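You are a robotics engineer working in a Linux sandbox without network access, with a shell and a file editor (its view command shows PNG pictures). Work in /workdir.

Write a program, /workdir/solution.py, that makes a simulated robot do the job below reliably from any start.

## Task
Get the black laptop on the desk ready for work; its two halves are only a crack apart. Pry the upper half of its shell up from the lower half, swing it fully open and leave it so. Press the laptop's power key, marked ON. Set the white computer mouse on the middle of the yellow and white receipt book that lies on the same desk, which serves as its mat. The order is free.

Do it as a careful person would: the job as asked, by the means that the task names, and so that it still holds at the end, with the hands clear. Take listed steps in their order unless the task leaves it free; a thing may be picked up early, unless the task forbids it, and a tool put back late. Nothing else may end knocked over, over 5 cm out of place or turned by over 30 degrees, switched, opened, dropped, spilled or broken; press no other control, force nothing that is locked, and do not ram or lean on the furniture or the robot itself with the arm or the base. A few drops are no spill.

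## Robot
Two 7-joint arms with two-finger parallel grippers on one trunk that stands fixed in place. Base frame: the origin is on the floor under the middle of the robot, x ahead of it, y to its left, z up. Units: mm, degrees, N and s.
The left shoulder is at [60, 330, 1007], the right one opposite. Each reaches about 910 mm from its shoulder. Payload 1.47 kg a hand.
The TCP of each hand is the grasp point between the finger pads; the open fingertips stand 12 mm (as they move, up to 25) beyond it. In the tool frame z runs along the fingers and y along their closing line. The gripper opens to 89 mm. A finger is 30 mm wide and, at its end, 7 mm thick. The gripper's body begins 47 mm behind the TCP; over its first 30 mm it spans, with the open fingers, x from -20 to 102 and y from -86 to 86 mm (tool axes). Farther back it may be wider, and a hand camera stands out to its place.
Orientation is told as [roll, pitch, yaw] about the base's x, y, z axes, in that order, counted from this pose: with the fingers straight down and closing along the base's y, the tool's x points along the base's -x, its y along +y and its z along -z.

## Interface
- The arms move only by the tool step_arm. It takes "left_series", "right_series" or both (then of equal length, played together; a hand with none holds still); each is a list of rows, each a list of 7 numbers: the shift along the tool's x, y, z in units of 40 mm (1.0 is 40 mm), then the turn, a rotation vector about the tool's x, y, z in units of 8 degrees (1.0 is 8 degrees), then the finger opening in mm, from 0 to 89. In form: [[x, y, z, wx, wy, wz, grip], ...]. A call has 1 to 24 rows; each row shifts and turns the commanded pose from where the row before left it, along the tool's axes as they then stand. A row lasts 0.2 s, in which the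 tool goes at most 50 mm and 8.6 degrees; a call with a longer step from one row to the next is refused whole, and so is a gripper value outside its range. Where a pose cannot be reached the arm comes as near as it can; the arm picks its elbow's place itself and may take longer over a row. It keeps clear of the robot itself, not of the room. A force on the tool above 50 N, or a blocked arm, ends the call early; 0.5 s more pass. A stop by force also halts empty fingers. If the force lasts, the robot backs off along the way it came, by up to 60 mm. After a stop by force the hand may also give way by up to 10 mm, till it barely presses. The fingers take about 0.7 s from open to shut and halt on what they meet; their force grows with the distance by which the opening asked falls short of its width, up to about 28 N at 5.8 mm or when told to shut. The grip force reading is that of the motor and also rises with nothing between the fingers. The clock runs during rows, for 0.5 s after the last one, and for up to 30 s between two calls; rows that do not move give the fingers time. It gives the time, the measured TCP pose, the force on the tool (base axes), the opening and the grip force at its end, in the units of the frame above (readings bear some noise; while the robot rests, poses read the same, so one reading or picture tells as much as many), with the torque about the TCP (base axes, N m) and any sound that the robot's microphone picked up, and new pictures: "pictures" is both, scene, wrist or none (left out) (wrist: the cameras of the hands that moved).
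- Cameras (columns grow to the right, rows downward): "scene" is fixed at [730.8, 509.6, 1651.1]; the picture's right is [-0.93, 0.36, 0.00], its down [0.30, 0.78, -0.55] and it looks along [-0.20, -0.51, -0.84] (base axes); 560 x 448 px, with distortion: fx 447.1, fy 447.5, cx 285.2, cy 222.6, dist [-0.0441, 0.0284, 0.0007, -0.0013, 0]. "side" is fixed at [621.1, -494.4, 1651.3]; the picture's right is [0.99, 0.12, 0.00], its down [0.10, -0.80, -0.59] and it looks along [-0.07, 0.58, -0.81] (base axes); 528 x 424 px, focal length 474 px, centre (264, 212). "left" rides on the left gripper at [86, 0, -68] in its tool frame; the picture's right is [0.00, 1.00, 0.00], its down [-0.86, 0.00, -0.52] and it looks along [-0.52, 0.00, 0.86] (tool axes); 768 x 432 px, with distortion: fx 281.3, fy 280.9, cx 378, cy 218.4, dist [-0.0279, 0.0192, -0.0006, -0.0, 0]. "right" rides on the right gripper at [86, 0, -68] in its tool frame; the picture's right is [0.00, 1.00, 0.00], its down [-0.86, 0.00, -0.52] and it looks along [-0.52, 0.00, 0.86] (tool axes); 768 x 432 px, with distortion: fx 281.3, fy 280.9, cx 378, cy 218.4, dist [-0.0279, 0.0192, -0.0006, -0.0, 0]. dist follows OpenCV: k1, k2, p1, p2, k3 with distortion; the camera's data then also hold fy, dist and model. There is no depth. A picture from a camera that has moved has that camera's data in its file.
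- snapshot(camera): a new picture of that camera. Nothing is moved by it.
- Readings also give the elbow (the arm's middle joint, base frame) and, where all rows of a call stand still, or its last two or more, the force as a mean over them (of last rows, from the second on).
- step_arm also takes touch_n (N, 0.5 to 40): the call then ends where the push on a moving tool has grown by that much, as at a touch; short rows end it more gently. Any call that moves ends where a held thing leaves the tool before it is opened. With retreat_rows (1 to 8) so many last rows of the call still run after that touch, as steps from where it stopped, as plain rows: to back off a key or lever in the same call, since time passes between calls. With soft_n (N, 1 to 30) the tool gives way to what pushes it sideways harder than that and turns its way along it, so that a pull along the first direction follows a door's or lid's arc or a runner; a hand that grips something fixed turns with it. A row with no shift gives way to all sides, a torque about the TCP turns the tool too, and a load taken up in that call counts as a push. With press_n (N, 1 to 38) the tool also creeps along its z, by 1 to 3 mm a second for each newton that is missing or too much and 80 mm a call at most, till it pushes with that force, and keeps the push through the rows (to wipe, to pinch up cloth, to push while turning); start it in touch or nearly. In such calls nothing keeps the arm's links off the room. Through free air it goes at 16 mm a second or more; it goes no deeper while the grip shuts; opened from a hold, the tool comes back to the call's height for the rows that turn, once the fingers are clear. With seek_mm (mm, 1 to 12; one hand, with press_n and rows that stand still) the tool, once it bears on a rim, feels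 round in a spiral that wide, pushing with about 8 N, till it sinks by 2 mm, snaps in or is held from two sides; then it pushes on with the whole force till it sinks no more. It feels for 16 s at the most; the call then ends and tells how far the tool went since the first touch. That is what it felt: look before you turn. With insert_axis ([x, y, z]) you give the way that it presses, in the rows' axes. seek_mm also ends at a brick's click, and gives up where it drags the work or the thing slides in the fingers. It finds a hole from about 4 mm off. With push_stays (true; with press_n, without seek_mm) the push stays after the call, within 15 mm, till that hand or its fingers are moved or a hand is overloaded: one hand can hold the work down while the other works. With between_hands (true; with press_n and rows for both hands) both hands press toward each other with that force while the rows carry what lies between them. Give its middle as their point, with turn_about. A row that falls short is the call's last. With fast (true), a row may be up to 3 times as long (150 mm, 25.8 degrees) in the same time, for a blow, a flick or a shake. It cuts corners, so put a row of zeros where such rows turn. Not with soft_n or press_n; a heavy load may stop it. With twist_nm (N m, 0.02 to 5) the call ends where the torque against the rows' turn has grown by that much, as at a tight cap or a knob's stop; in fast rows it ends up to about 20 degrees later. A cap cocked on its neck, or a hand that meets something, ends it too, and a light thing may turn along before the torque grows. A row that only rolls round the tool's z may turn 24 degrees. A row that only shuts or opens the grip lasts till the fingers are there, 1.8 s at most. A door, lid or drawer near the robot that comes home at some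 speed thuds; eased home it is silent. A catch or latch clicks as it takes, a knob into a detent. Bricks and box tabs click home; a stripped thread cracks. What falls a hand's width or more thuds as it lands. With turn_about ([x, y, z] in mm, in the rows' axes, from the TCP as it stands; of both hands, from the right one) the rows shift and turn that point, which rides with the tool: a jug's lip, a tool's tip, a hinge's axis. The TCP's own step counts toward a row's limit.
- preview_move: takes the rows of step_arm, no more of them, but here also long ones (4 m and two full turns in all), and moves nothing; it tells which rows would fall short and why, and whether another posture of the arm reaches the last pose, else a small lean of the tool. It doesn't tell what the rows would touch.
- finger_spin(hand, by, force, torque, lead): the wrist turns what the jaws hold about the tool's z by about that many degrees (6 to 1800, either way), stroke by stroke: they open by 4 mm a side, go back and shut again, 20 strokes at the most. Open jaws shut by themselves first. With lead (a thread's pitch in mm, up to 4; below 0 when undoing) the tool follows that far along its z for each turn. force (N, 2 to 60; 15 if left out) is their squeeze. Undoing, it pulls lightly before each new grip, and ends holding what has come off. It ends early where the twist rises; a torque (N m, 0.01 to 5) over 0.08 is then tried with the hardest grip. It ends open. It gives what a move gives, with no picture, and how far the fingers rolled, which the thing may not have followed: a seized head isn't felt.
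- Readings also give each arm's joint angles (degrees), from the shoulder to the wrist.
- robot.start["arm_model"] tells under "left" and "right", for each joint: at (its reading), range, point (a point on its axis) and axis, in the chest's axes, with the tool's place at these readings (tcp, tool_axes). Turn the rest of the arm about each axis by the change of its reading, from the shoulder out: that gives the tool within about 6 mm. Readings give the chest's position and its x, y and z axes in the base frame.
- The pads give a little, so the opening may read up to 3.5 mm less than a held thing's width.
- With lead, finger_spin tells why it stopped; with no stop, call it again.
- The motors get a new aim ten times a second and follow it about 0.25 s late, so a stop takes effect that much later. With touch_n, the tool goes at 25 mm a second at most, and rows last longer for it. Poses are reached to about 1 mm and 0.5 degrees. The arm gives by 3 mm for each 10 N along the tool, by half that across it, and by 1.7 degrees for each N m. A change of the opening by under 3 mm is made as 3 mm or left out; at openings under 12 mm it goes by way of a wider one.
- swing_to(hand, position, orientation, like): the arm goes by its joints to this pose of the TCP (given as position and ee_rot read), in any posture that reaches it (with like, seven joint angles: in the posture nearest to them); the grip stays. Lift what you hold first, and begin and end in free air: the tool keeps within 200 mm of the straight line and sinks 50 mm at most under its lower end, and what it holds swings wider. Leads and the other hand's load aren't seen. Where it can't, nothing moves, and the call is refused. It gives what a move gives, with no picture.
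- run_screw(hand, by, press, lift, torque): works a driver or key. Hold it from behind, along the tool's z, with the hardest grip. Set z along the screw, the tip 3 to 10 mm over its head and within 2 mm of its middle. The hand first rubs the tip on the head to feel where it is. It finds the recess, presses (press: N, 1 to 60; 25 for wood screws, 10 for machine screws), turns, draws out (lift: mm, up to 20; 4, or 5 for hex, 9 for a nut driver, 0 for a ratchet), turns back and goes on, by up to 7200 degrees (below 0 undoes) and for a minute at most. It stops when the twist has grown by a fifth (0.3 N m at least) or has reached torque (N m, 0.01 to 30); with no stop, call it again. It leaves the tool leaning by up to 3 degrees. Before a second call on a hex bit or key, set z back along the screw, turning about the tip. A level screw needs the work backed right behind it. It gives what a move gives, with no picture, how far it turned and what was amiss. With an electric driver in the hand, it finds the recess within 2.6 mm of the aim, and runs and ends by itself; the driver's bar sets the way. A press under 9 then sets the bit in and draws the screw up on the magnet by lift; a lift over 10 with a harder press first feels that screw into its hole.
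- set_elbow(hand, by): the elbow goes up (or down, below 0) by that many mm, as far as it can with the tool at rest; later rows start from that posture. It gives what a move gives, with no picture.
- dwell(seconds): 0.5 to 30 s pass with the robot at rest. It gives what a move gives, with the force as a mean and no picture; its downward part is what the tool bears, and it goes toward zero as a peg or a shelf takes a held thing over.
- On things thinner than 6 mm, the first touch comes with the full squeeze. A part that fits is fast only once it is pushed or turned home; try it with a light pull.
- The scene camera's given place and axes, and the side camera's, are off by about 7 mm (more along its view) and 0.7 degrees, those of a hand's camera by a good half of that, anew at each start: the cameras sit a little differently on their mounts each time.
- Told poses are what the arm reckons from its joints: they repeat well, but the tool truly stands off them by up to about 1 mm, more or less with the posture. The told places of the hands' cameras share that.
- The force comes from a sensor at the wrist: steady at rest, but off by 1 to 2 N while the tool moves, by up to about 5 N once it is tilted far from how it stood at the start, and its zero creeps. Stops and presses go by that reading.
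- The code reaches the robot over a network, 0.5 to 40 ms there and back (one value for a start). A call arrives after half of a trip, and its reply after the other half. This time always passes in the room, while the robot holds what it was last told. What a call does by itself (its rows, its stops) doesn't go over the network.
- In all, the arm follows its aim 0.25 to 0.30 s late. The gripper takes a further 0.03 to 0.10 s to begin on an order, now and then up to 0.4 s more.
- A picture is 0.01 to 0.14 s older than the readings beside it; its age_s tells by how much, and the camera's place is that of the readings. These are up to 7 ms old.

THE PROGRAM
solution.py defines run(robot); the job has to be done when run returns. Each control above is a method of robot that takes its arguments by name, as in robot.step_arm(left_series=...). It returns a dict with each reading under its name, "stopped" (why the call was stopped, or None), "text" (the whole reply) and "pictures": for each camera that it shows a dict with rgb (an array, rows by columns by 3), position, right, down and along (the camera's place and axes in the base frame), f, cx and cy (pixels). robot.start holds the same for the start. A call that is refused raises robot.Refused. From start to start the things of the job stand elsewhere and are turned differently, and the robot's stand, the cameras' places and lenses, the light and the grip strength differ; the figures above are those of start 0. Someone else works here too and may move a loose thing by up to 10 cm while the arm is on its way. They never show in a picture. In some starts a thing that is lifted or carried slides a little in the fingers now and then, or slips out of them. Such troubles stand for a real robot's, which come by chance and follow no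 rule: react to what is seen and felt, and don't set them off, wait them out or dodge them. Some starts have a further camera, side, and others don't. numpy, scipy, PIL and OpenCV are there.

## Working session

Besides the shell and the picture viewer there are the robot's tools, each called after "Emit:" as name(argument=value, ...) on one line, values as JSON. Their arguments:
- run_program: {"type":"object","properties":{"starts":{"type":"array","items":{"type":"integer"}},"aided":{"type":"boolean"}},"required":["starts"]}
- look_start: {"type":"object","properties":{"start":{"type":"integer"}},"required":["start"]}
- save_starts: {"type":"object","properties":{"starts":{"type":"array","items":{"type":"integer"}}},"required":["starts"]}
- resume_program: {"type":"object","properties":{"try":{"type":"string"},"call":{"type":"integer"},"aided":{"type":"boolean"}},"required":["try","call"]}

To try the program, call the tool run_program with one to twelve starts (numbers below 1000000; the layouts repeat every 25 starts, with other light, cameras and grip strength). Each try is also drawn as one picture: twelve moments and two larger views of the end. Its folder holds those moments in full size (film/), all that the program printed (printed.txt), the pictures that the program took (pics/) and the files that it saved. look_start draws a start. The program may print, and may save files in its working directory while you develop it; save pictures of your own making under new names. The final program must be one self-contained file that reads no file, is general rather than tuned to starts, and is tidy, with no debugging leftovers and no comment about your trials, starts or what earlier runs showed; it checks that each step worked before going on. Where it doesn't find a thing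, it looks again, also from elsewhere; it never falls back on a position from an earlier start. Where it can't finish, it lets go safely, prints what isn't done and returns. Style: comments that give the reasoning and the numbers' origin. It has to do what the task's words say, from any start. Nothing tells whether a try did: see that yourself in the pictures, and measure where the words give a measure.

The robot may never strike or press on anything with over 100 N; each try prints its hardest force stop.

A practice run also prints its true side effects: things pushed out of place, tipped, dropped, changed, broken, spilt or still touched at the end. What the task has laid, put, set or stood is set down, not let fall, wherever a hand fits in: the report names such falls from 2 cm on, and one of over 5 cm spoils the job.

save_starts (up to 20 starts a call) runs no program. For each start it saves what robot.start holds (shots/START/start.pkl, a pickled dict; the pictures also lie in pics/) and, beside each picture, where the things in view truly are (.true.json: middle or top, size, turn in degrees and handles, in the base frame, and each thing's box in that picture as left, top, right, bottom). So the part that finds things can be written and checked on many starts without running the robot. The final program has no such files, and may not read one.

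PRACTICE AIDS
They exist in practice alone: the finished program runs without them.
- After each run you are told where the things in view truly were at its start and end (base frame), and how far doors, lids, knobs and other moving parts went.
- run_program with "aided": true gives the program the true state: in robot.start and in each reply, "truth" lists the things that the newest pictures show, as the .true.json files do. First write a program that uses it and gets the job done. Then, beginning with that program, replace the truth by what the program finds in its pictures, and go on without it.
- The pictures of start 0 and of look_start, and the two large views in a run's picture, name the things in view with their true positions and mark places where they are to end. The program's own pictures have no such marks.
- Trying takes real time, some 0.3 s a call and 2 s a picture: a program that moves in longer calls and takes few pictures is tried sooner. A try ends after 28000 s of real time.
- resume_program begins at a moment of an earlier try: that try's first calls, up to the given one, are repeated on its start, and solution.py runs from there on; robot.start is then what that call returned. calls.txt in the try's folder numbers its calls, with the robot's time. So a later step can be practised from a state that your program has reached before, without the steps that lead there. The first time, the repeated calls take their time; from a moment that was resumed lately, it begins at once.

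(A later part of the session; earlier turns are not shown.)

Emit:
run_program(starts=[6100,6202,6304,6406,6508,6610,6712,6814,6916,7018,7120,7222], aided=false)

```text
start 6100: the program ran to its end; ended at 176 s after 114 calls; force stops 0; side effects: none; picture: runs/023_start6100/film.png
truly, at the start (base frame, mm): laptop lid middle [718.0, -14.0, 784.0], turned to 10.0 degrees (shut 0.0, open 95.0); wireless mouse middle [690.0, -211.0, 760.0], turned 85.0 degrees; receipt book middle [716.0, 214.0, 755.0], turned -96.0 degrees
truly, at the end (base frame, mm): laptop lid middle [836.0, -6.0, 866.0], turned to 95.0 degrees (shut 0.0, open 95.0); laptop power key middle [812.0, -127.0, 760.0], slid to -0.0 (shut 0.0, open 2.0); wireless mouse middle [713.0, 212.0, 770.0], turned 125.0 degrees; receipt book middle [716.0, 214.0, 755.0], turned -96.0 degrees; left mouse button middle [727.0, 238.0, 784.0], slid to -0.0 (shut 0.0, open 2.0); laptop z key middle [728.0, 76.0, 760.0], slid to -0.0 (shut 0.0, open 2.0); laptop space key middle [694.0, -14.0, 760.0], slid to -0.0 (shut 0.0, open 2.0); laptop x key middle [729.0, 56.0, 760.0], slid to -0.0 (shut 0.0, open 2.0); laptop a key middle [748.0, 84.0, 760.0], slid to -0.0 (shut 0.0, open 2.0); printer power key middle [761.0, 396.0, 864.0], slid to -0.0 (shut 0.0, open 2.0); laptop m key middle [735.0, -46.0, 760.0], slid to -0.0 (shut 0.0, open 2.0); laptop c key middle [730.0, 35.0, 760.0], slid to -0.0 (shut 0.0, open 2.0); laptop s key middle [749.0, 63.0, 760.0], slid to -0.0 (shut 0.0, open 2.0); laptop l key middle [757.0, -80.0, 760.0], slid to -0.0 (shut 0.0, open 2.0); laptop n key middle [734.0, -26.0, 760.0], slid to -0.0 (shut 0.0, open 2.0); laptop q key middle [768.0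, 91.0, 760.0], slid to -0.0 (shut 0.0, open 2.0)
truly, parts that move: laptop lid turns from 0 (shut) to 95 (open) degrees: 10 at the start, 9.8 to 95 on the way, 95 at the end; left mouse button slides from 0 (shut) to 2 (open) mm: -0 at the start, -0 to -0 on the way, -0 at the end; computer power key slides from 0 (shut) to 2 (open) mm: -0 at the start, -0 to -0 on the way, -0 at the end; computer screen turns from -6 (shut) to 8 (open) degrees: -0 at the start, -0 to -0 on the way, -0 at the end; printer power key slides from 0 (shut) to 2 (open) mm: -0 at the start, -0 to -0 on the way, -0 at the end; printer copy key slides from 0 (shut) to 2 (open) mm: -0 at the start, -0 to -0 on the way, -0 at the end; printer test page key slides from 0 (shut) to 2 (open) mm: -0 at the start, -0 to -0 on the way, -0 at the end; speaker power key slides from 0 (shut) to 2 (open) mm: -0 at the start, -0 to -0 on the way, -0 at the end
The laptop is open and on, and the mouse is on the book.

start 6202: the program ran to its end; ended at 229 s after 159 calls; force stops 0; side effects: none; picture: runs/023_start6202/film.png
truly, at the start (base frame, mm): laptop lid middle [668.0, -14.0, 784.0], turned to 10.0 degrees (shut 0.0, open 95.0); wireless mouse middle [649.0, -271.0, 760.0], turned -57.0 degrees; receipt book middle [616.0, 213.0, 755.0], turned -94.0 degrees; left mouse button middle [633.0, -296.0, 774.0], slid to -0.0 (shut 0.0, open 2.0); keyboard z key middle [513.0, -520.0, 764.0], slid to -0.0 (shut 0.0, open 2.0); keyboard a key middle [534.0, -512.0, 764.0], slid to -0.0 (shut 0.0, open 2.0); keyboard q key middle [556.0, -507.0, 764.0], slid to -0.0 (shut 0.0, open 2.0)
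truly, at the end (base frame, mm): laptop lid middle [783.0, -8.0, 866.0], turned to 95.0 degrees (shut 0.0, open 95.0); laptop power key middle [757.0, -129.0, 760.0], slid to -0.0 (shut 0.0, open 2.0); wireless mouse middle [616.0, 213.0, 770.0], turned -103.0 degrees; receipt book middle [616.0, 213.0, 755.0], turned -94.0 degrees; left mouse button middle [587.0, 207.0, 784.0], slid to -0.0 (shut 0.0, open 2.0); printer power key middle [711.0, 396.0, 864.0], slid to -0.0 (shut 0.0, open 2.0); printer copy key middle [737.0, 396.0, 864.0], slid to -0.0 (shut 0.0, open 2.0); keyboard a key middle [534.0, -512.0, 764.0], slid to -0.0 (shut 0.0, open 2.0); keyboard q key middle [556.0, -507.0, 764.0], slid to -0.0 (shut 0.0, open 2.0); keyboard z key middle [513.0, -520.0, 764.0], slid to -0.0 (shut 0.0, open 2.0); keyboard one key middle [577.0, -500.0, 764.0], slid to -0.0 (shut 0.0, open 2.0); printer test page key middle [763.0, 396.0, 864.0], slid to -0.0 (shut 0.0, open 2.0); keyboard s key middle [534.0, -532.0, 764.0], slid to -0.0 (shut 0.0, open 2.0); keyboard w key middle [556.0, -527.0, 764.0], slid to -0.0 (shut 0.0, open 2.0); keyboard esc key middle [598.0, -508.0, 764.0], slid to -0.0 (shut 0.0, open 2.0); keyboard two key middle [577.0, -520.0, 764.0], slid to -0.0 (shut 0.0, open 2.0)
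truly, parts that move: laptop lid turns from 0 (shut) to 95 (open) degrees: 10 at the start, 9.8 to 95 on the way, 95 at the end; left mouse button slides from 0 (shut) to 2 (open) mm: -0 at the start, -0 to -0 on the way, -0 at the end; keyboard z key slides from 0 (shut) to 2 (open) mm: -0 at the start, -0 to -0 on the way, -0 at the end; keyboard a key slides from 0 (shut) to 2 (open) mm: -0 at the start, -0 to -0 on the way, -0 at the end; keyboard q key slides from 0 (shut) to 2 (open) mm: -0 at the start, -0 to -0 on the way, -0 at the end; computer power key slides from 0 (shut) to 2 (open) mm: -0 at the start, -0 to -0 on the way, -0 at the end; computer screen turns from -6 (shut) to 8 (open) degrees: -0 at the start, -0 to -0 on the way, -0 at the end; printer power key slides from 0 (shut) to 2 (open) mm: -0 at the start, -0 to -0 on the way, -0 at the end
Looking again: the mouse is not seen.
The laptop is open and on, and the mouse is on the book.

start 6304: the program ran to its end; ended at 208 s after 139 calls; force stops 0; side effects: none; picture: runs/023_start6304/film.png
truly, at the start (base frame, mm): laptop lid middle [718.0, -14.0, 784.0], turned to 10.0 degrees (shut 0.0, open 95.0); wireless mouse middle [691.0, -264.0, 760.0], turned 148.0 degrees; receipt book middle [710.0, 235.0, 755.0], turned 0.0 degrees
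truly, at the end (base frame, mm): laptop lid middle [831.0, -9.0, 866.0], turned to 95.0 degrees (shut 0.0, open 95.0); laptop power key middle [804.0, -130.0, 760.0], slid to -0.0 (shut 0.0, open 2.0); wireless mouse middle [710.0, 235.0, 770.0], turned -100.0 degrees; receipt book middle [710.0, 235.0, 755.0], turned 0.0 degrees; left mouse button middle [681.0, 227.0, 784.0], slid to -0.0 (shut 0.0, open 2.0); laptop z key middle [725.0, 75.0, 760.0], slid to -0.0 (shut 0.0, open 2.0); laptop space key middle [688.0, -14.0, 760.0], slid to -0.0 (shut 0.0, open 2.0); laptop x key middle [725.0, 55.0, 760.0], slid to -0.0 (shut 0.0, open 2.0); laptop a key middle [745.0, 82.0, 760.0], slid to -0.0 (shut 0.0, open 2.0); laptop m key middle [728.0, -48.0, 760.0], slid to -0.0 (shut 0.0, open 2.0); laptop l key middle [750.0, -82.0, 760.0], slid to -0.0 (shut 0.0, open 2.0); printer power key middle [761.0, 396.0, 864.0], slid to -0.0 (shut 0.0, open 2.0); laptop c key middle [726.0, 34.0, 760.0], slid to -0.0 (shut 0.0, open 2.0); laptop s key middle [746.0, 62.0, 760.0], slid to -0.0 (shut 0.0, open 2.0); laptop n key middle [728.0, -27.0, 760.0], slid to -0.0 (shut 0.0, open 2.0); laptop k key middle [749.0, -61.0, 760.0], slid to -0.0 (shut 0.0, open 2.0)
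truly, parts that move: laptop lid turns from 0 (shut) to 95 (open) degrees: 10 at the start, 9.8 to 95 on the way, 95 at the end; left mouse button slides from 0 (shut) to 2 (open) mm: -0 at the start, -0 to -0 on the way, -0 at the end; computer power key slides from 0 (shut) to 2 (open) mm: -0 at the start, -0 to -0 on the way, -0 at the end; computer screen turns from -6 (shut) to 8 (open) degrees: -0 at the start, -0 to -0 on the way, -0 at the end; printer power key slides from 0 (shut) to 2 (open) mm: -0 at the start, -0 to -0 on the way, -0 at the end; printer copy key slides from 0 (shut) to 2 (open) mm: -0 at the start, -0 to -0 on the way, -0 at the end; printer test page key slides from 0 (shut) to 2 (open) mm: -0 at the start, -0 to -0 on the way, -0 at the end; speaker power key slides from 0 (shut) to 2 (open) mm: -0 at the start, -0 to -0 on the way, -0 at the end
The laptop is open and on, and the mouse is on the book.

start 6406: the program ran to its end; ended at 173 s after 113 calls; force stops 0; side effects: none; picture: runs/023_start6406/film.png
truly, at the start (base frame, mm): laptop lid middle [668.0, -14.0, 784.0], turned to 10.0 degrees (shut 0.0, open 95.0); wireless mouse middle [637.0, -274.0, 760.0], turned -90.0 degrees; receipt book middle [660.0, 235.0, 755.0], turned 0.0 degrees
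truly, at the end (base frame, mm): laptop lid middle [784.0, -6.0, 866.0], turned to 95.0 degrees (shut 0.0, open 95.0); laptop power key middle [759.0, -127.0, 760.0], slid to -0.0 (shut 0.0, open 2.0); wireless mouse middle [660.0, 235.0, 770.0], turned -50.0 degrees; receipt book middle [660.0, 235.0, 755.0], turned 0.0 degrees; left mouse button middle [648.0, 208.0, 784.0], slid to -0.0 (shut 0.0, open 2.0); laptop z key middle [676.0, 77.0, 760.0], slid to -0.0 (shut 0.0, open 2.0); laptop x key middle [677.0, 56.0, 760.0], slid to -0.0 (shut 0.0, open 2.0); laptop a key middle [697.0, 84.0, 760.0], slid to -0.0 (shut 0.0, open 2.0); printer power key middle [711.0, 396.0, 864.0], slid to -0.0 (shut 0.0, open 2.0); laptop space key middle [642.0, -13.0, 760.0], slid to -0.0 (shut 0.0, open 2.0); laptop l key middle [704.0, -80.0, 760.0], slid to -0.0 (shut 0.0, open 2.0); laptop m key middle [682.0, -46.0, 760.0], slid to -0.0 (shut 0.0, open 2.0); laptop s key middle [698.0, 63.0, 760.0], slid to -0.0 (shut 0.0, open 2.0); laptop c key middle [678.0, 36.0, 760.0], slid to -0.0 (shut 0.0, open 2.0); laptop q key middle [717.0, 91.0, 760.0], slid to -0.0 (shut 0.0, open 2.0); laptop k key middle [703.0, -60.0, 760.0], slid to -0.0 (shut 0.0, open 2.0)
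truly, parts that move: laptop lid turns from 0 (shut) to 95 (open) degrees: 10 at the start, 9.8 to 95 on the way, 95 at the end; left mouse button slides from 0 (shut) to 2 (open) mm: -0 at the start, -0 to -0 on the way, -0 at the end; computer power key slides from 0 (shut) to 2 (open) mm: -0 at the start, -0 to -0 on the way, -0 at the end; computer screen turns from -6 (shut) to 8 (open) degrees: -0 at the start, -0 to -0 on the way, -0 at the end; printer power key slides from 0 (shut) to 2 (open) mm: -0 at the start, -0 to -0 on the way, -0 at the end; printer copy key slides from 0 (shut) to 2 (open) mm: -0 at the start, -0 to -0 on the way, -0 at the end; printer test page key slides from 0 (shut) to 2 (open) mm: -0 at the start, -0 to -0 on the way, -0 at the end; speaker power key slides from 0 (shut) to 2 (open) mm: -0 at the start, -0 to -0 on the way, -0 at the end
The laptop is open and on, and the mouse is on the book.

start 6508: the program ran to its end; ended at 242 s after 173 calls; force stops 0; side effects: none; picture: runs/023_start6508/film.png
truly, at the start (base frame, mm): laptop lid middle [668.0, -14.0, 784.0], turned to 10.0 degrees (shut 0.0, open 95.0); wireless mouse middle [650.0, -257.0, 760.0], turned 144.0 degrees; receipt book middle [660.0, 235.0, 755.0], turned 0.0 degrees; left mouse button middle [656.0, -228.0, 774.0], slid to -0.0 (shut 0.0, open 2.0)
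truly, at the end (base frame, mm): laptop lid middle [780.0, -11.0, 866.0], turned to 95.0 degrees (shut 0.0, open 95.0); laptop power key middle [752.0, -131.0, 760.0], slid to -0.0 (shut 0.0, open 2.0); wireless mouse middle [662.0, 233.0, 770.0], turned -101.0 degrees; receipt book middle [659.0, 229.0, 755.0], turned -1.0 degrees; left mouse button middle [634.0, 226.0, 784.0], slid to -0.0 (shut 0.0, open 2.0); laptop z key middle [674.0, 75.0, 760.0], slid to -0.0 (shut 0.0, open 2.0); laptop space key middle [637.0, -14.0, 760.0], slid to -0.0 (shut 0.0, open 2.0); laptop x key middle [674.0, 54.0, 760.0], slid to -0.0 (shut 0.0, open 2.0); laptop a key middle [694.0, 81.0, 760.0], slid to -0.0 (shut 0.0, open 2.0); laptop m key middle [677.0, -48.0, 760.0], slid to -0.0 (shut 0.0, open 2.0); laptop l key middle [698.0, -83.0, 760.0], slid to -0.0 (shut 0.0, open 2.0); laptop c key middle [675.0, 34.0, 760.0], slid to -0.0 (shut 0.0, open 2.0); laptop s key middle [695.0, 61.0, 760.0], slid to -0.0 (shut 0.0, open 2.0); laptop k key middle [698.0, -62.0, 760.0], slid to -0.0 (shut 0.0, open 2.0); laptop n key middle [676.0, -28.0, 760.0], slid to -0.0 (shut 0.0, open 2.0); laptop q key middle [715.0, 88.0, 760.0], slid to -0.0 (shut 0.0, open 2.0)
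truly, parts that move: laptop lid turns from 0 (shut) to 95 (open) degrees: 10 at the start, 9.9 to 95 on the way, 95 at the end; left mouse button slides from 0 (shut) to 2 (open) mm: -0 at the start, -0 to -0 on the way, -0 at the end; computer power key slides from 0 (shut) to 2 (open) mm: -0 at the start, -0 to -0 on the way, -0 at the end; computer screen turns from -6 (shut) to 8 (open) degrees: -0 at the start, -0 to -0 on the way, -0 at the end; printer power key slides from 0 (shut) to 2 (open) mm: -0 at the start, -0 to -0 on the way, -0 at the end; printer copy key slides from 0 (shut) to 2 (open) mm: -0 at the start, -0 to -0 on the way, -0 at the end; printer test page key slides from 0 (shut) to 2 (open) mm: -0 at the start, -0 to -0 on the way, -0 at the end; speaker power key slides from 0 (shut) to 2 (open) mm: -0 at the start, -0 to -0 on the way, -0 at the end
Looking again: the mouse slipped out of the fingers.
Looking again: the mouse slipped out of the fingers.
The laptop is open and on, and the mouse is on the book.

start 6610: the program ran to its end; ended at 216 s after 143 calls; force stops 0; side effects: none; picture: runs/023_start6610/film.png
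truly, at the start (base frame, mm): laptop lid middle [718.0, -14.0, 784.0], turned to 10.0 degrees (shut 0.0, open 95.0); wireless mouse middle [627.0, -359.0, 760.0], turned 132.0 degrees; receipt book middle [710.0, 235.0, 755.0], turned 0.0 degrees; left mouse button middle [638.0, -332.0, 774.0], slid to -0.0 (shut 0.0, open 2.0)
truly, at the end (base frame, mm): laptop lid middle [835.0, -5.0, 866.0], turned to 95.0 degrees (shut 0.0, open 95.0); laptop power key middle [811.0, -127.0, 760.0], slid to -0.0 (shut 0.0, open 2.0); wireless mouse middle [710.0, 237.0, 770.0], turned 82.0 degrees; receipt book middle [710.0, 235.0, 755.0], turned 0.0 degrees; left mouse button middle [738.0, 246.0, 784.0], slid to -0.0 (shut 0.0, open 2.0); laptop z key middle [727.0, 76.0, 760.0], slid to -0.0 (shut 0.0, open 2.0); laptop space key middle [693.0, -14.0, 760.0], slid to -0.0 (shut 0.0, open 2.0); laptop x key middle [728.0, 56.0, 760.0], slid to -0.0 (shut 0.0, open 2.0); laptop a key middle [747.0, 84.0, 760.0], slid to -0.0 (shut 0.0, open 2.0); printer power key middle [761.0, 396.0, 864.0], slid to -0.0 (shut 0.0, open 2.0); laptop m key middle [734.0, -46.0, 760.0], slid to -0.0 (shut 0.0, open 2.0); laptop c key middle [729.0, 36.0, 760.0], slid to -0.0 (shut 0.0, open 2.0); laptop s key middle [748.0, 63.0, 760.0], slid to -0.0 (shut 0.0, open 2.0); laptop l key middle [756.0, -80.0, 760.0], slid to -0.0 (shut 0.0, open 2.0); laptop n key middle [733.0, -26.0, 760.0], slid to -0.0 (shut 0.0, open 2.0); laptop q key middle [767.0, 91.0, 760.0], slid to -0.0 (shut 0.0, open 2.0)
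truly, parts that move: laptop lid turns from 0 (shut) to 95 (open) degrees: 10 at the start, 9.8 to 95 on the way, 95 at the end; left mouse button slides from 0 (shut) to 2 (open) mm: -0 at the start, -0 to -0 on the way, -0 at the end; computer power key slides from 0 (shut) to 2 (open) mm: -0 at the start, -0 to -0 on the way, -0 at the end; computer screen turns from -6 (shut) to 8 (open) degrees: -0 at the start, -0 to -0 on the way, -0 at the end; printer power key slides from 0 (shut) to 2 (open) mm: -0 at the start, -0 to -0 on the way, -0 at the end; printer copy key slides from 0 (shut) to 2 (open) mm: -0 at the start, -0 to -0 on the way, -0 at the end; printer test page key slides from 0 (shut) to 2 (open) mm: -0 at the start, -0 to -0 on the way, -0 at the end; speaker power key slides from 0 (shut) to 2 (open) mm: -0 at the start, -0 to -0 on the way, -0 at the end
The laptop is open and on, and the mouse is on the book.

start 6712: the program ran to its end; ended at 207 s after 143 calls; force stops 0; side effects: none; picture: runs/023_start6712/film.png
truly, at the start (base frame, mm): laptop lid middle [718.0, 36.0, 784.0], turned to 10.0 degrees (shut 0.0, open 95.0); wireless mouse middle [628.0, -214.0, 760.0], turned 3.0 degrees; receipt book middle [687.0, 272.0, 755.0], turned -103.0 degrees
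truly, at the end (base frame, mm): laptop lid middle [838.0, 46.0, 866.0], turned to 95.0 degrees (shut 0.0, open 95.0); laptop power key middle [815.0, -76.0, 760.0], slid to -0.0 (shut 0.0, open 2.0); wireless mouse middle [685.0, 271.0, 770.0], turned 83.0 degrees; receipt book middle [687.0, 272.0, 755.0], turned -103.0 degrees; left mouse button middle [713.0, 280.0, 785.0], slid to -0.0 (shut 0.0, open 2.0); laptop z key middle [729.0, 127.0, 760.0], slid to -0.0 (shut 0.0, open 2.0); laptop x key middle [730.0, 107.0, 760.0], slid to -0.0 (shut 0.0, open 2.0); laptop space key middle [695.0, 37.0, 760.0], slid to -0.0 (shut 0.0, open 2.0); laptop c key middle [731.0, 86.0, 760.0], slid to -0.0 (shut 0.0, open 2.0); laptop a key middle [749.0, 134.0, 760.0], slid to -0.0 (shut 0.0, open 2.0); laptop s key middle [750.0, 114.0, 760.0], slid to -0.0 (shut 0.0, open 2.0); laptop v key middle [733.0, 66.0, 760.0], slid to -0.0 (shut 0.0, open 2.0); laptop d key middle [751.0, 93.0, 760.0], slid to -0.0 (shut 0.0, open 2.0); laptop q key middle [769.0, 142.0, 760.0], slid to -0.0 (shut 0.0, open 2.0); laptop b key middle [734.0, 45.0, 760.0], slid to -0.0 (shut 0.0, open 2.0); laptop f key middle [753.0, 73.0, 760.0], slid to -0.0 (shut 0.0, open 2.0)
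truly, parts that move: laptop lid turns from 0 (shut) to 95 (open) degrees: 10 at the start, 9.8 to 95 on the way, 95 at the end; left mouse button slides from 0 (shut) to 2 (open) mm: -0 at the start, -0 to -0 on the way, -0 at the end; keyboard one key slides from 0 (shut) to 2 (open) mm: -0 at the start, -0 to -0 on the way, -0 at the end; keyboard q key slides from 0 (shut) to 2 (open) mm: -0 at the start, -0 to -0 on the way, -0 at the end; keyboard a key slides from 0 (shut) to 2 (open) mm: -0 at the start, -0 to -0 on the way, -0 at the end; computer power key slides from 0 (shut) to 2 (open) mm: -0 at the start, -0 to -0 on the way, -0 at the end; keyboard z key slides from 0 (shut) to 2 (open) mm: -0 at the start, -0 to -0 on the way, -0 at the end; keyboard esc key slides from 0 (shut) to 2 (open) mm: -0 at the start, -0 to -0 on the way, -0 at the end
The laptop is open and on, and the mouse is on the book.

start 6814: the program ran to its end; ended at 169 s after 114 calls; force stops 0; side effects: none; picture: runs/023_start6814/film.png
truly, at the start (base frame, mm): laptop lid middle [668.0, -14.0, 784.0], turned to 10.0 degrees (shut 0.0, open 95.0); wireless mouse middle [626.0, -218.0, 760.0], turned 110.0 degrees; receipt book middle [633.0, 243.0, 755.0], turned 78.0 degrees; left mouse button middle [647.0, -197.0, 774.0], slid to -0.0 (shut 0.0, open 2.0)
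truly, at the end (base frame, mm): laptop lid middle [786.0, -6.0, 866.0], turned to 95.0 degrees (shut 0.0, open 95.0); laptop power key middle [762.0, -128.0, 760.0], slid to -0.0 (shut 0.0, open 2.0); wireless mouse middle [632.0, 244.0, 770.0], turned 134.0 degrees; receipt book middle [633.0, 243.0, 755.0], turned 77.0 degrees; left mouse button middle [643.0, 271.0, 785.0], slid to -0.0 (shut 0.0, open 2.0); laptop z key middle [678.0, 76.0, 760.0], slid to -0.0 (shut 0.0, open 2.0); laptop x key middle [679.0, 56.0, 760.0], slid to -0.0 (shut 0.0, open 2.0); laptop a key middle [698.0, 83.0, 760.0], slid to -0.0 (shut 0.0, open 2.0); printer power key middle [711.0, 396.0, 864.0], slid to -0.0 (shut 0.0, open 2.0); laptop space key middle [644.0, -14.0, 760.0], slid to -0.0 (shut 0.0, open 2.0); laptop m key middle [684.0, -47.0, 760.0], slid to -0.0 (shut 0.0, open 2.0); laptop l key middle [707.0, -81.0, 760.0], slid to -0.0 (shut 0.0, open 2.0); laptop s key middle [699.0, 63.0, 760.0], slid to -0.0 (shut 0.0, open 2.0); laptop c key middle [680.0, 35.0, 760.0], slid to -0.0 (shut 0.0, open 2.0); laptop q key middle [718.0, 90.0, 760.0], slid to -0.0 (shut 0.0, open 2.0); laptop k key middle [706.0, -60.0, 760.0], slid to -0.0 (shut 0.0, open 2.0)
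truly, parts that move: laptop lid turns from 0 (shut) to 95 (open) degrees: 10 at the start, 9.8 to 95 on the way, 95 at the end; left mouse button slides from 0 (shut) to 2 (open) mm: -0 at the start, -0 to -0 on the way, -0 at the end; computer power key slides from 0 (shut) to 2 (open) mm: -0 at the start, -0 to -0 on the way, -0 at the end; computer screen turns from -6 (shut) to 8 (open) degrees: -0 at the start, -0 to -0 on the way, -0 at the end; printer power key slides from 0 (shut) to 2 (open) mm: -0 at the start, -0 to -0 on the way, -0 at the end; printer copy key slides from 0 (shut) to 2 (open) mm: -0 at the start, -0 to -0 on the way, -0 at the end; printer test page key slides from 0 (shut) to 2 (open) mm: -0 at the start, -0 to -0 on the way, -0 at the end; speaker power key slides from 0 (shut) to 2 (open) mm: -0 at the start, -0 to -0 on the way, -0 at the end
The laptop is open and on, and the mouse is on the book.

start 6916: the program ran to its end; ended at 174 s after 113 calls; force stops 0; side effects: none; picture: runs/023_start6916/film.png
truly, at the start (base frame, mm): laptop lid middle [718.0, -14.0, 784.0], turned to 10.0 degrees (shut 0.0, open 95.0); wireless mouse middle [693.0, -307.0, 760.0], turned -83.0 degrees; receipt book middle [678.0, 245.0, 755.0], turned -88.0 degrees
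truly, at the end (base frame, mm): laptop lid middle [833.0, -7.0, 866.0], turned to 95.0 degrees (shut 0.0, open 95.0); laptop power key middle [808.0, -129.0, 760.0], slid to -0.0 (shut 0.0, open 2.0); wireless mouse middle [676.0, 246.0, 770.0], turned -57.0 degrees; receipt book middle [678.0, 245.0, 755.0], turned -88.0 degrees; left mouse button middle [661.0, 221.0, 785.0], slid to -0.0 (shut 0.0, open 2.0); laptop z key middle [726.0, 76.0, 760.0], slid to -0.0 (shut 0.0, open 2.0); laptop space key middle [691.0, -14.0, 760.0], slid to -0.0 (shut 0.0, open 2.0); laptop x key middle [727.0, 56.0, 760.0], slid to -0.0 (shut 0.0, open 2.0); laptop a key middle [746.0, 83.0, 760.0], slid to -0.0 (shut 0.0, open 2.0); laptop m key middle [731.0, -47.0, 760.0], slid to -0.0 (shut 0.0, open 2.0); printer power key middle [761.0, 396.0, 864.0], slid to -0.0 (shut 0.0, open 2.0); laptop c key middle [727.0, 35.0, 760.0], slid to -0.0 (shut 0.0, open 2.0); laptop l key middle [753.0, -81.0, 760.0], slid to -0.0 (shut 0.0, open 2.0); laptop s key middle [747.0, 62.0, 760.0], slid to -0.0 (shut 0.0, open 2.0); laptop n key middle [730.0, -26.0, 760.0], slid to -0.0 (shut 0.0, open 2.0); laptop k key middle [752.0, -60.0, 760.0], slid to -0.0 (shut 0.0, open 2.0)
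truly, parts that move: laptop lid turns from 0 (shut) to 95 (open) degrees: 10 at the start, 9.8 to 95 on the way, 95 at the end; left mouse button slides from 0 (shut) to 2 (open) mm: -0 at the start, -0 to -0 on the way, -0 at the end; computer power key slides from 0 (shut) to 2 (open) mm: -0 at the start, -0 to -0 on the way, -0 at the end; computer screen turns from -6 (shut) to 8 (open) degrees: -0 at the start, -0 to -0 on the way, -0 at the end; printer power key slides from 0 (shut) to 2 (open) mm: -0 at the start, -0 to -0 on the way, -0 at the end; printer copy key slides from 0 (shut) to 2 (open) mm: -0 at the start, -0 to -0 on the way, -0 at the end; printer test page key slides from 0 (shut) to 2 (open) mm: -0 at the start, -0 to -0 on the way, -0 at the end; printer head cleaning key slides from 0 (shut) to 2 (open) mm: -0 at the start, -0 to -0 on the way, -0 at the end
The laptop is open and on, and the mouse is on the book.

start 7018: the program ran to its end; ended at 194 s after 130 calls; force stops 0; side effects: none; picture: runs/023_start7018/film.png
truly, at the start (base frame, mm): laptop lid middle [718.0, -14.0, 784.0], turned to 10.0 degrees (shut 0.0, open 95.0); wireless mouse middle [672.0, -309.0, 760.0], turned 36.0 degrees; receipt book middle [703.0, 217.0, 755.0], turned -88.0 degrees
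truly, at the end (base frame, mm): laptop lid middle [829.0, -9.0, 866.0], turned to 95.0 degrees (shut 0.0, open 95.0); laptop power key middle [801.0, -130.0, 760.0], slid to -0.0 (shut 0.0, open 2.0); wireless mouse middle [701.0, 220.0, 770.0], turned 80.0 degrees; receipt book middle [703.0, 217.0, 755.0], turned -88.0 degrees; printer power key middle [761.0, 396.0, 864.0], slid to -0.0 (shut 0.0, open 2.0); left mouse button middle [730.0, 227.0, 784.0], slid to -0.0 (shut 0.0, open 2.0); keyboard z key middle [563.0, -520.0, 764.0], slid to -0.0 (shut 0.0, open 2.0); keyboard a key middle [584.0, -512.0, 764.0], slid to -0.0 (shut 0.0, open 2.0); keyboard q key middle [606.0, -507.0, 764.0], slid to -0.0 (shut 0.0, open 2.0); keyboard one key middle [627.0, -500.0, 764.0], slid to -0.0 (shut 0.0, open 2.0); printer copy key middle [787.0, 396.0, 864.0], slid to -0.0 (shut 0.0, open 2.0); keyboard x key middle [563.0, -540.0, 764.0], slid to -0.0 (shut 0.0, open 2.0); keyboard s key middle [584.0, -532.0, 764.0], slid to -0.0 (shut 0.0, open 2.0); keyboard w key middle [606.0, -527.0, 764.0], slid to -0.0 (shut 0.0, open 2.0); keyboard two key middle [627.0, -520.0, 764.0], slid to -0.0 (shut 0.0, open 2.0); keyboard esc key middle [648.0, -508.0, 764.0], slid to -0.0 (shut 0.0, open 2.0)
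truly, parts that move: laptop lid turns from 0 (shut) to 95 (open) degrees: 10 at the start, 9.8 to 95 on the way, 95 at the end; left mouse button slides from 0 (shut) to 2 (open) mm: -0 at the start, -0 to -0 on the way, -0 at the end; computer power key slides from 0 (shut) to 2 (open) mm: -0 at the start, -0 to -0 on the way, -0 at the end; computer screen turns from -6 (shut) to 8 (open) degrees: -0 at the start, -0 to -0 on the way, -0 at the end; printer power key slides from 0 (shut) to 2 (open) mm: -0 at the start, -0 to -0 on the way, -0 at the end; printer copy key slides from 0 (shut) to 2 (open) mm: -0 at the start, -0 to -0 on the way, -0 at the end; printer test page key slides from 0 (shut) to 2 (open) mm: -0 at the start, -0 to -0 on the way, -0 at the end; printer head cleaning key slides from 0 (shut) to 2 (open) mm: -0 at the start, -0 to -0 on the way, -0 at the end
Looking again: the mouse is not seen.
The laptop is open and on, and the mouse is on the book.

start 7120: the program ran to its end; ended at 228 s after 162 calls; force stops 0; side effects: none; picture: runs/023_start7120/film.png
truly, at the start (base frame, mm): laptop lid middle [668.0, 36.0, 784.0], turned to 10.0 degrees (shut 0.0, open 95.0); wireless mouse middle [601.0, -254.0, 760.0], turned 140.0 degrees; receipt book middle [631.0, 286.0, 755.0], turned 76.0 degrees; left mouse button middle [608.0, -226.0, 774.0], slid to -0.0 (shut 0.0, open 2.0)
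truly, at the end (base frame, mm): laptop lid middle [787.0, 46.0, 866.0], turned to 95.0 degrees (shut 0.0, open 95.0); laptop power key middle [764.0, -76.0, 760.0], slid to -0.0 (shut 0.0, open 2.0); wireless mouse middle [636.0, 285.0, 770.0], turned -96.0 degrees; receipt book middle [631.0, 286.0, 755.0], turned 76.0 degrees; left mouse button middle [609.0, 275.0, 785.0], slid to -0.0 (shut 0.0, open 2.0); keyboard a key middle [534.0, -462.0, 764.0], slid to -0.0 (shut 0.0, open 2.0); keyboard z key middle [513.0, -470.0, 764.0], slid to -0.0 (shut 0.0, open 2.0); keyboard q key middle [556.0, -457.0, 764.0], slid to -0.0 (shut 0.0, open 2.0); keyboard one key middle [577.0, -450.0, 764.0], slid to -0.0 (shut 0.0, open 2.0); keyboard s key middle [534.0, -482.0, 764.0], slid to -0.0 (shut 0.0, open 2.0); printer power key middle [711.0, 446.0, 864.0], slid to -0.0 (shut 0.0, open 2.0); keyboard x key middle [513.0, -490.0, 764.0], slid to -0.0 (shut 0.0, open 2.0); keyboard w key middle [556.0, -477.0, 764.0], slid to -0.0 (shut 0.0, open 2.0); keyboard two key middle [577.0, -470.0, 764.0], slid to -0.0 (shut 0.0, open 2.0); keyboard esc key middle [598.0, -458.0, 764.0], slid to -0.0 (shut 0.0, open 2.0); keyboard d key middle [534.0, -502.0, 764.0], slid to -0.0 (shut 0.0, open 2.0)
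truly, parts that move: laptop lid turns from 0 (shut) to 95 (open) degrees: 10 at the start, 9.8 to 95 on the way, 95 at the end; left mouse button slides from 0 (shut) to 2 (open) mm: -0 at the start, -0 to -0 on the way, -0 at the end; computer power key slides from 0 (shut) to 2 (open) mm: -0 at the start, -0 to -0 on the way, -0 at the end; keyboard one key slides from 0 (shut) to 2 (open) mm: -0 at the start, -0 to -0 on the way, -0 at the end; computer screen turns from -6 (shut) to 8 (open) degrees: -0 at the start, -0 to -0 on the way, -0 at the end; keyboard q key slides from 0 (shut) to 2 (open) mm: -0 at the start, -0 to -0 on the way, -0 at the end; keyboard esc key slides from 0 (shut) to 2 (open) mm: -0 at the start, -0 to -0 on the way, -0 at the end; keyboard a key slides from 0 (shut) to 2 (open) mm: -0 at the start, -0 to -0 on the way, -0 at the end
Looking again: the mouse is not seen.
The laptop is open and on, and the mouse is on the book.

start 7222: the program ran to its end; ended at 210 s after 138 calls; force stops 0; side effects: none; picture: runs/023_start7222/film.png
truly, at the start (base frame, mm): laptop lid middle [718.0, -14.0, 784.0], turned to 10.0 degrees (shut 0.0, open 95.0); wireless mouse middle [701.0, -323.0, 760.0], turned -143.0 degrees; receipt book middle [710.0, 235.0, 755.0], turned 0.0 degrees
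truly, at the end (base frame, mm): laptop lid middle [830.0, -11.0, 866.0], turned to 95.0 degrees (shut 0.0, open 95.0); laptop power key middle [801.0, -132.0, 760.0], slid to -0.0 (shut 0.0, open 2.0); wireless mouse middle [710.0, 235.0, 770.0], turned -101.0 degrees; receipt book middle [710.0, 235.0, 755.0], turned 0.0 degrees; left mouse button middle [682.0, 228.0, 784.0], slid to -0.0 (shut 0.0, open 2.0); laptop z key middle [724.0, 75.0, 760.0], slid to -0.0 (shut 0.0, open 2.0); laptop space key middle [687.0, -14.0, 760.0], slid to -0.0 (shut 0.0, open 2.0); laptop x key middle [725.0, 54.0, 760.0], slid to -0.0 (shut 0.0, open 2.0); laptop m key middle [727.0, -48.0, 760.0], slid to -0.0 (shut 0.0, open 2.0); laptop a key middle [745.0, 81.0, 760.0], slid to -0.0 (shut 0.0, open 2.0); laptop l key middle [748.0, -83.0, 760.0], slid to -0.0 (shut 0.0, open 2.0); printer power key middle [761.0, 396.0, 864.0], slid to -0.0 (shut 0.0, open 2.0); laptop c key middle [725.0, 34.0, 760.0], slid to -0.0 (shut 0.0, open 2.0); laptop s key middle [745.0, 60.0, 760.0], slid to -0.0 (shut 0.0, open 2.0); laptop n key middle [726.0, -28.0, 760.0], slid to -0.0 (shut 0.0, open 2.0); laptop k key middle [747.0, -63.0, 760.0], slid to -0.0 (shut 0.0, open 2.0)
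truly, parts that move: laptop lid turns from 0 (shut) to 95 (open) degrees: 10 at the start, 9.8 to 95 on the way, 95 at the end; left mouse button slides from 0 (shut) to 2 (open) mm: -0 at the start, -0 to -0 on the way, -0 at the end; computer power key slides from 0 (shut) to 2 (open) mm: -0 at the start, -0 to -0 on the way, -0 at the end; computer screen turns from -6 (shut) to 8 (open) degrees: -0 at the start, -0 to -0 on the way, -0 at the end; speaker power key slides from 0 (shut) to 2 (open) mm: -0 at the start, -0 to -0 on the way, -0 at the end; speaker play key slides from 0 (shut) to 2 (open) mm: -0 at the start, -0 to -0 on the way, -0 at the end; speaker softer key slides from 0 (shut) to 2 (open) mm: -0 at the start, -0 to -0 on the way, -0 at the end; keyboard a key slides from 0 (shut) to 2 (open) mm: -0 at the start, -0 to -0 on the way, -0 at the end
The laptop is open and on, and the mouse is on the book.
```

```bash
cd /workdir && ls runs/023_start6100 runs/023_start6100/film && python - <<'E'
from PIL import Image
im=Image.open('runs/023_start6100/film.png');print(im.size)
E
```

```text
runs/023_start6100:
calls.txt
film
film.png
pics
printed.txt
solution.py

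runs/023_start6100/film:
00_0s.png
01_12s.png
02_29s.png
03_39s.png
04_58s.png
05_70s.png
06_87s.png
07_100s.png
08_120s.png
09_134s.png
10_162s.png
11_176s.png
(1280, 1000)
```

View /workdir/runs/023_start6508/film.png

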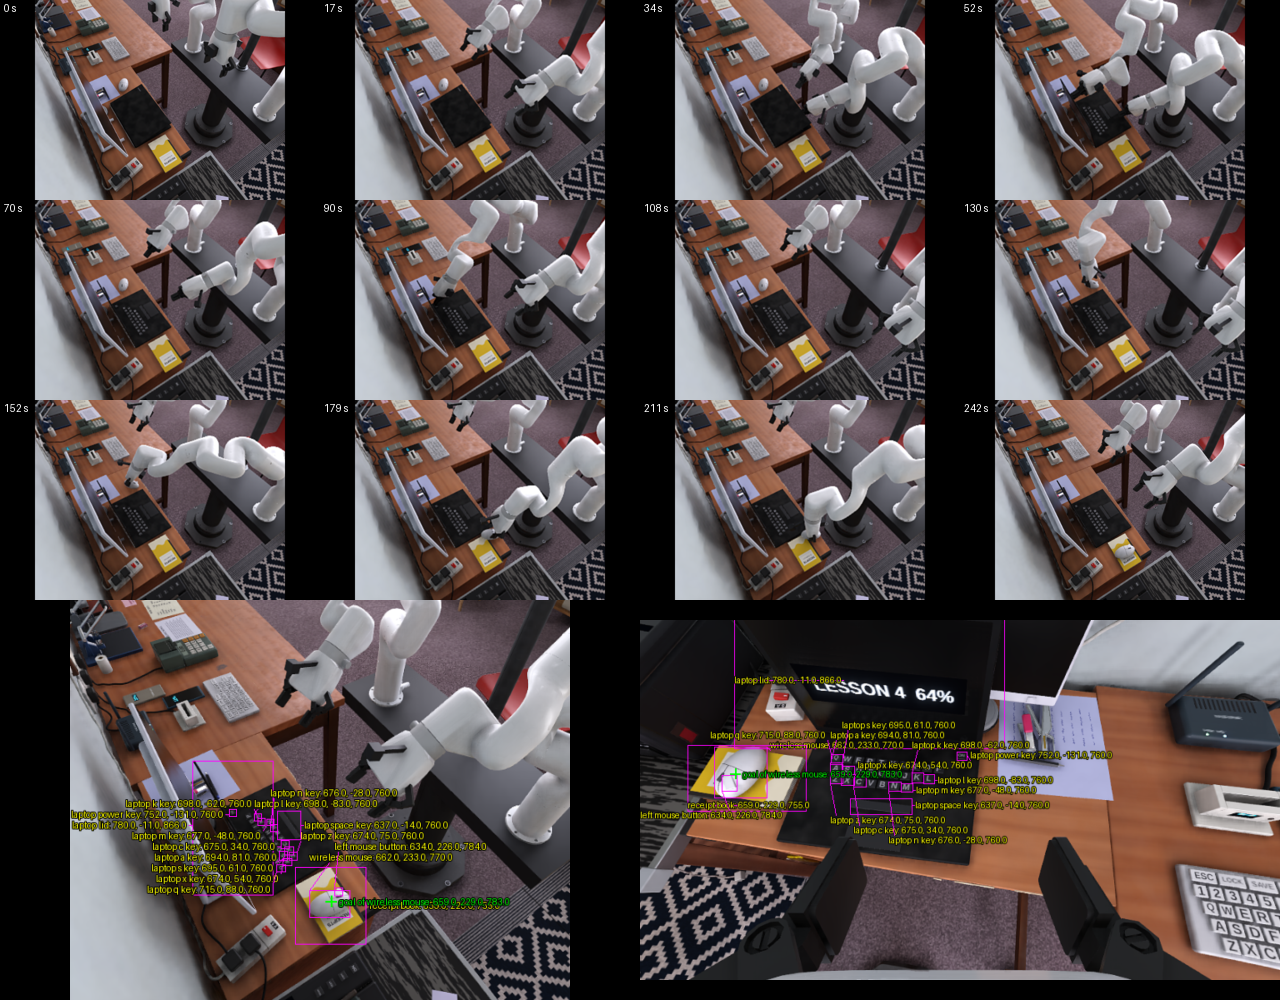

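```bash
cd /workdir && python - <<'E'
from PIL import Image, ImageDraw
import glob
ds=sorted(glob.glob('runs/023_start*'))
W,H=533,300
m=Image.new('RGB',(W*3,H*4))
for i,d in enumerate(ds):
    im=Image.open(d+'/film.png').crop((640,620,1280,980)).resize((W,H))
    ImageDraw.Draw(im).text((5,H-15),d[-4:],fill=(255,0,0))
    m.paste(im,(W*(i%3),H*(i//3)))
m.save('dev/ends_023.png')
E
for d in runs/021_* runs/023_*; do echo "$d: $(grep -c . $d/printed.txt) | $(grep 'Looking' $d/printed.txt | tr '\n' ' ')"; done; md5sum solution.py runs/023_start6100/solution.py runs/021_start226/solution.py
```

```text
runs/021_start2017: 1 | 
runs/021_start226: 2 | Looking again: the mouse is not seen. 
runs/021_start303: 1 | 
runs/021_start3119: 2 | Looking again: the mouse is not seen. 
runs/021_start4221: 3 | Looking again: the mouse was held up on its way. Looking again: the mouse slipped out of the fingers. 
runs/021_start455: 1 | 
runs/021_start5373: 2 | Looking again: the mouse is not seen. 
runs/021_start582: 1 | 
runs/021_start634: 1 | 
runs/021_start786: 3 | Looking again: the mouse was held up on its way. Looking again: the mouse is not seen. 
runs/021_start838: 2 | Looking again: the mouse is not seen. 
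runs/021_start940: 2 | Looking again: the mouse is not seen. 
runs/023_start6100: 1 | 
runs/023_start6202: 2 | Looking again: the mouse is not seen. 
runs/023_start6304: 1 | 
runs/023_start6406: 1 | 
runs/023_start6508: 3 | Looking again: the mouse slipped out of the fingers. Looking again: the mouse slipped out of the fingers. 
runs/023_start6610: 1 | 
runs/023_start6712: 1 | 
runs/023_start6814: 1 | 
runs/023_start6916: 1 | 
runs/023_start7018: 2 | Looking again: the mouse is not seen. 
runs/023_start7120: 2 | Looking again: the mouse is not seen. 
runs/023_start7222: 1 | 
45f364d53e4132d2e8184e7dbb7203c9  solution.py
45f364d53e4132d2e8184e7dbb7203c9  runs/023_start6100/solution.py
45f364d53e4132d2e8184e7dbb7203c9  runs/021_start226/solution.py
```

View /workdir/dev/ends_023.png

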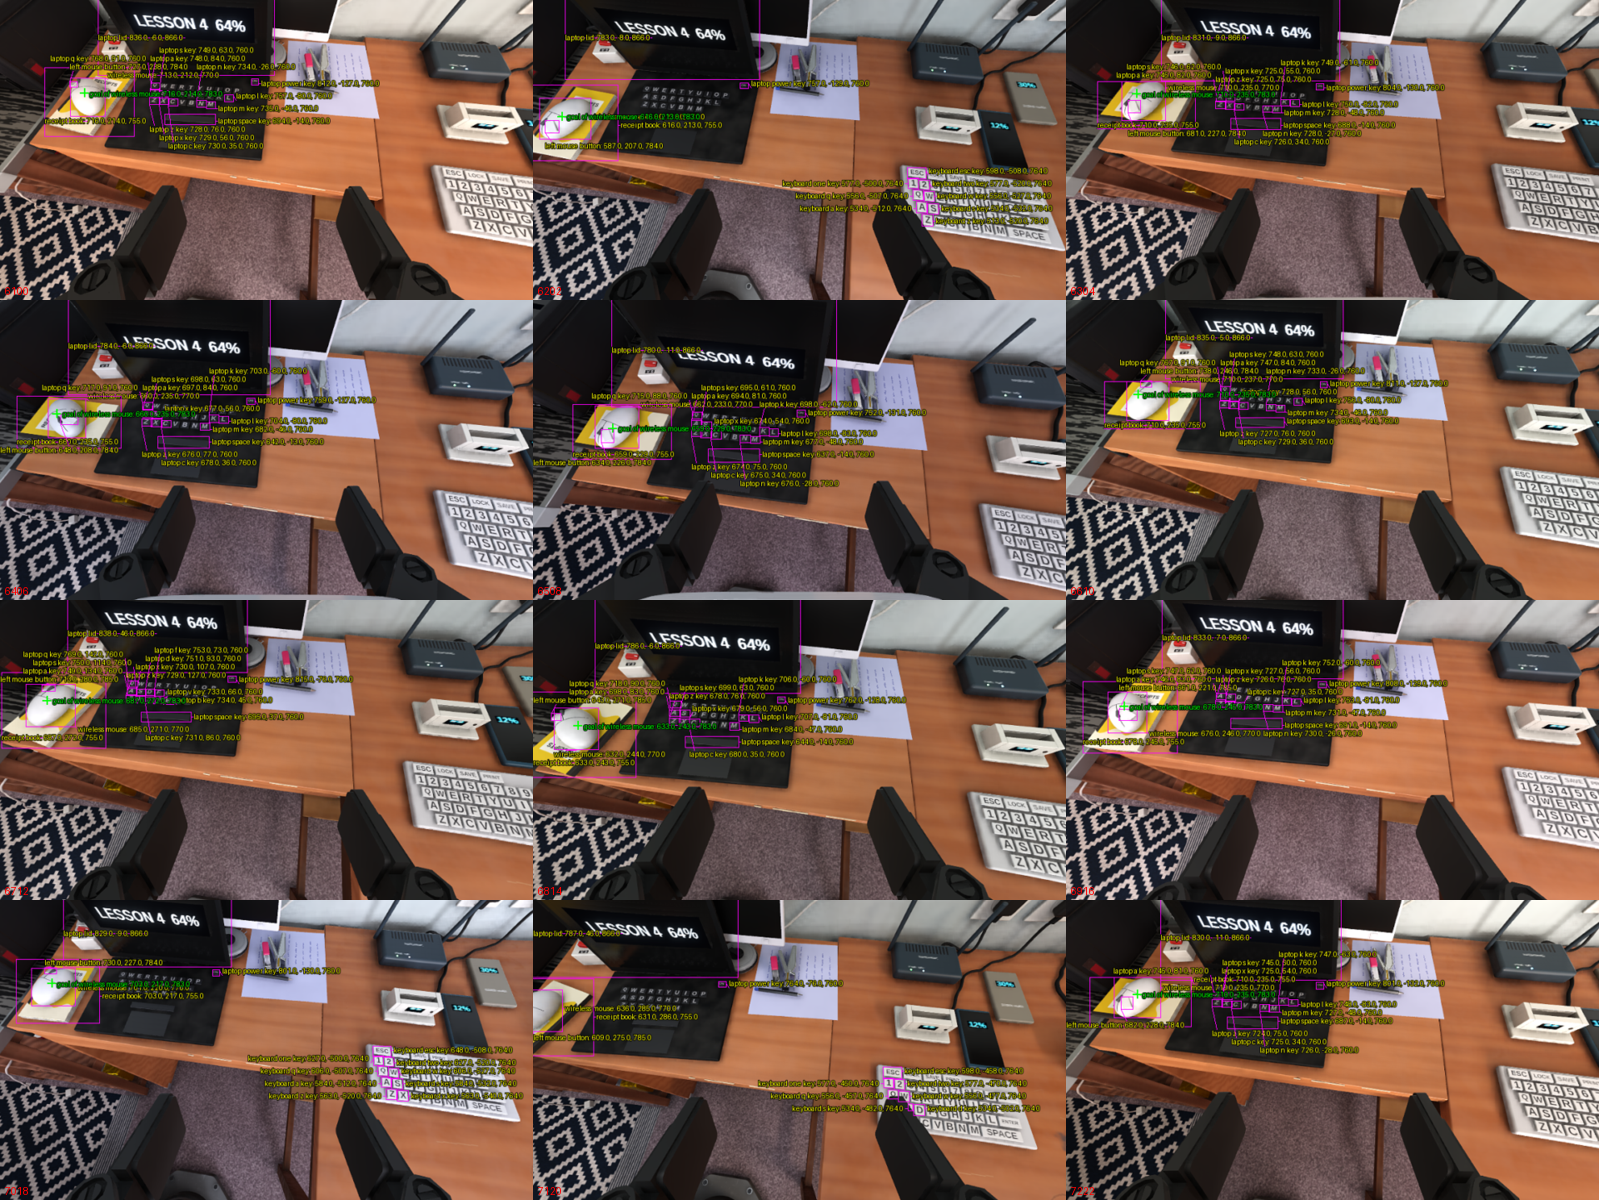

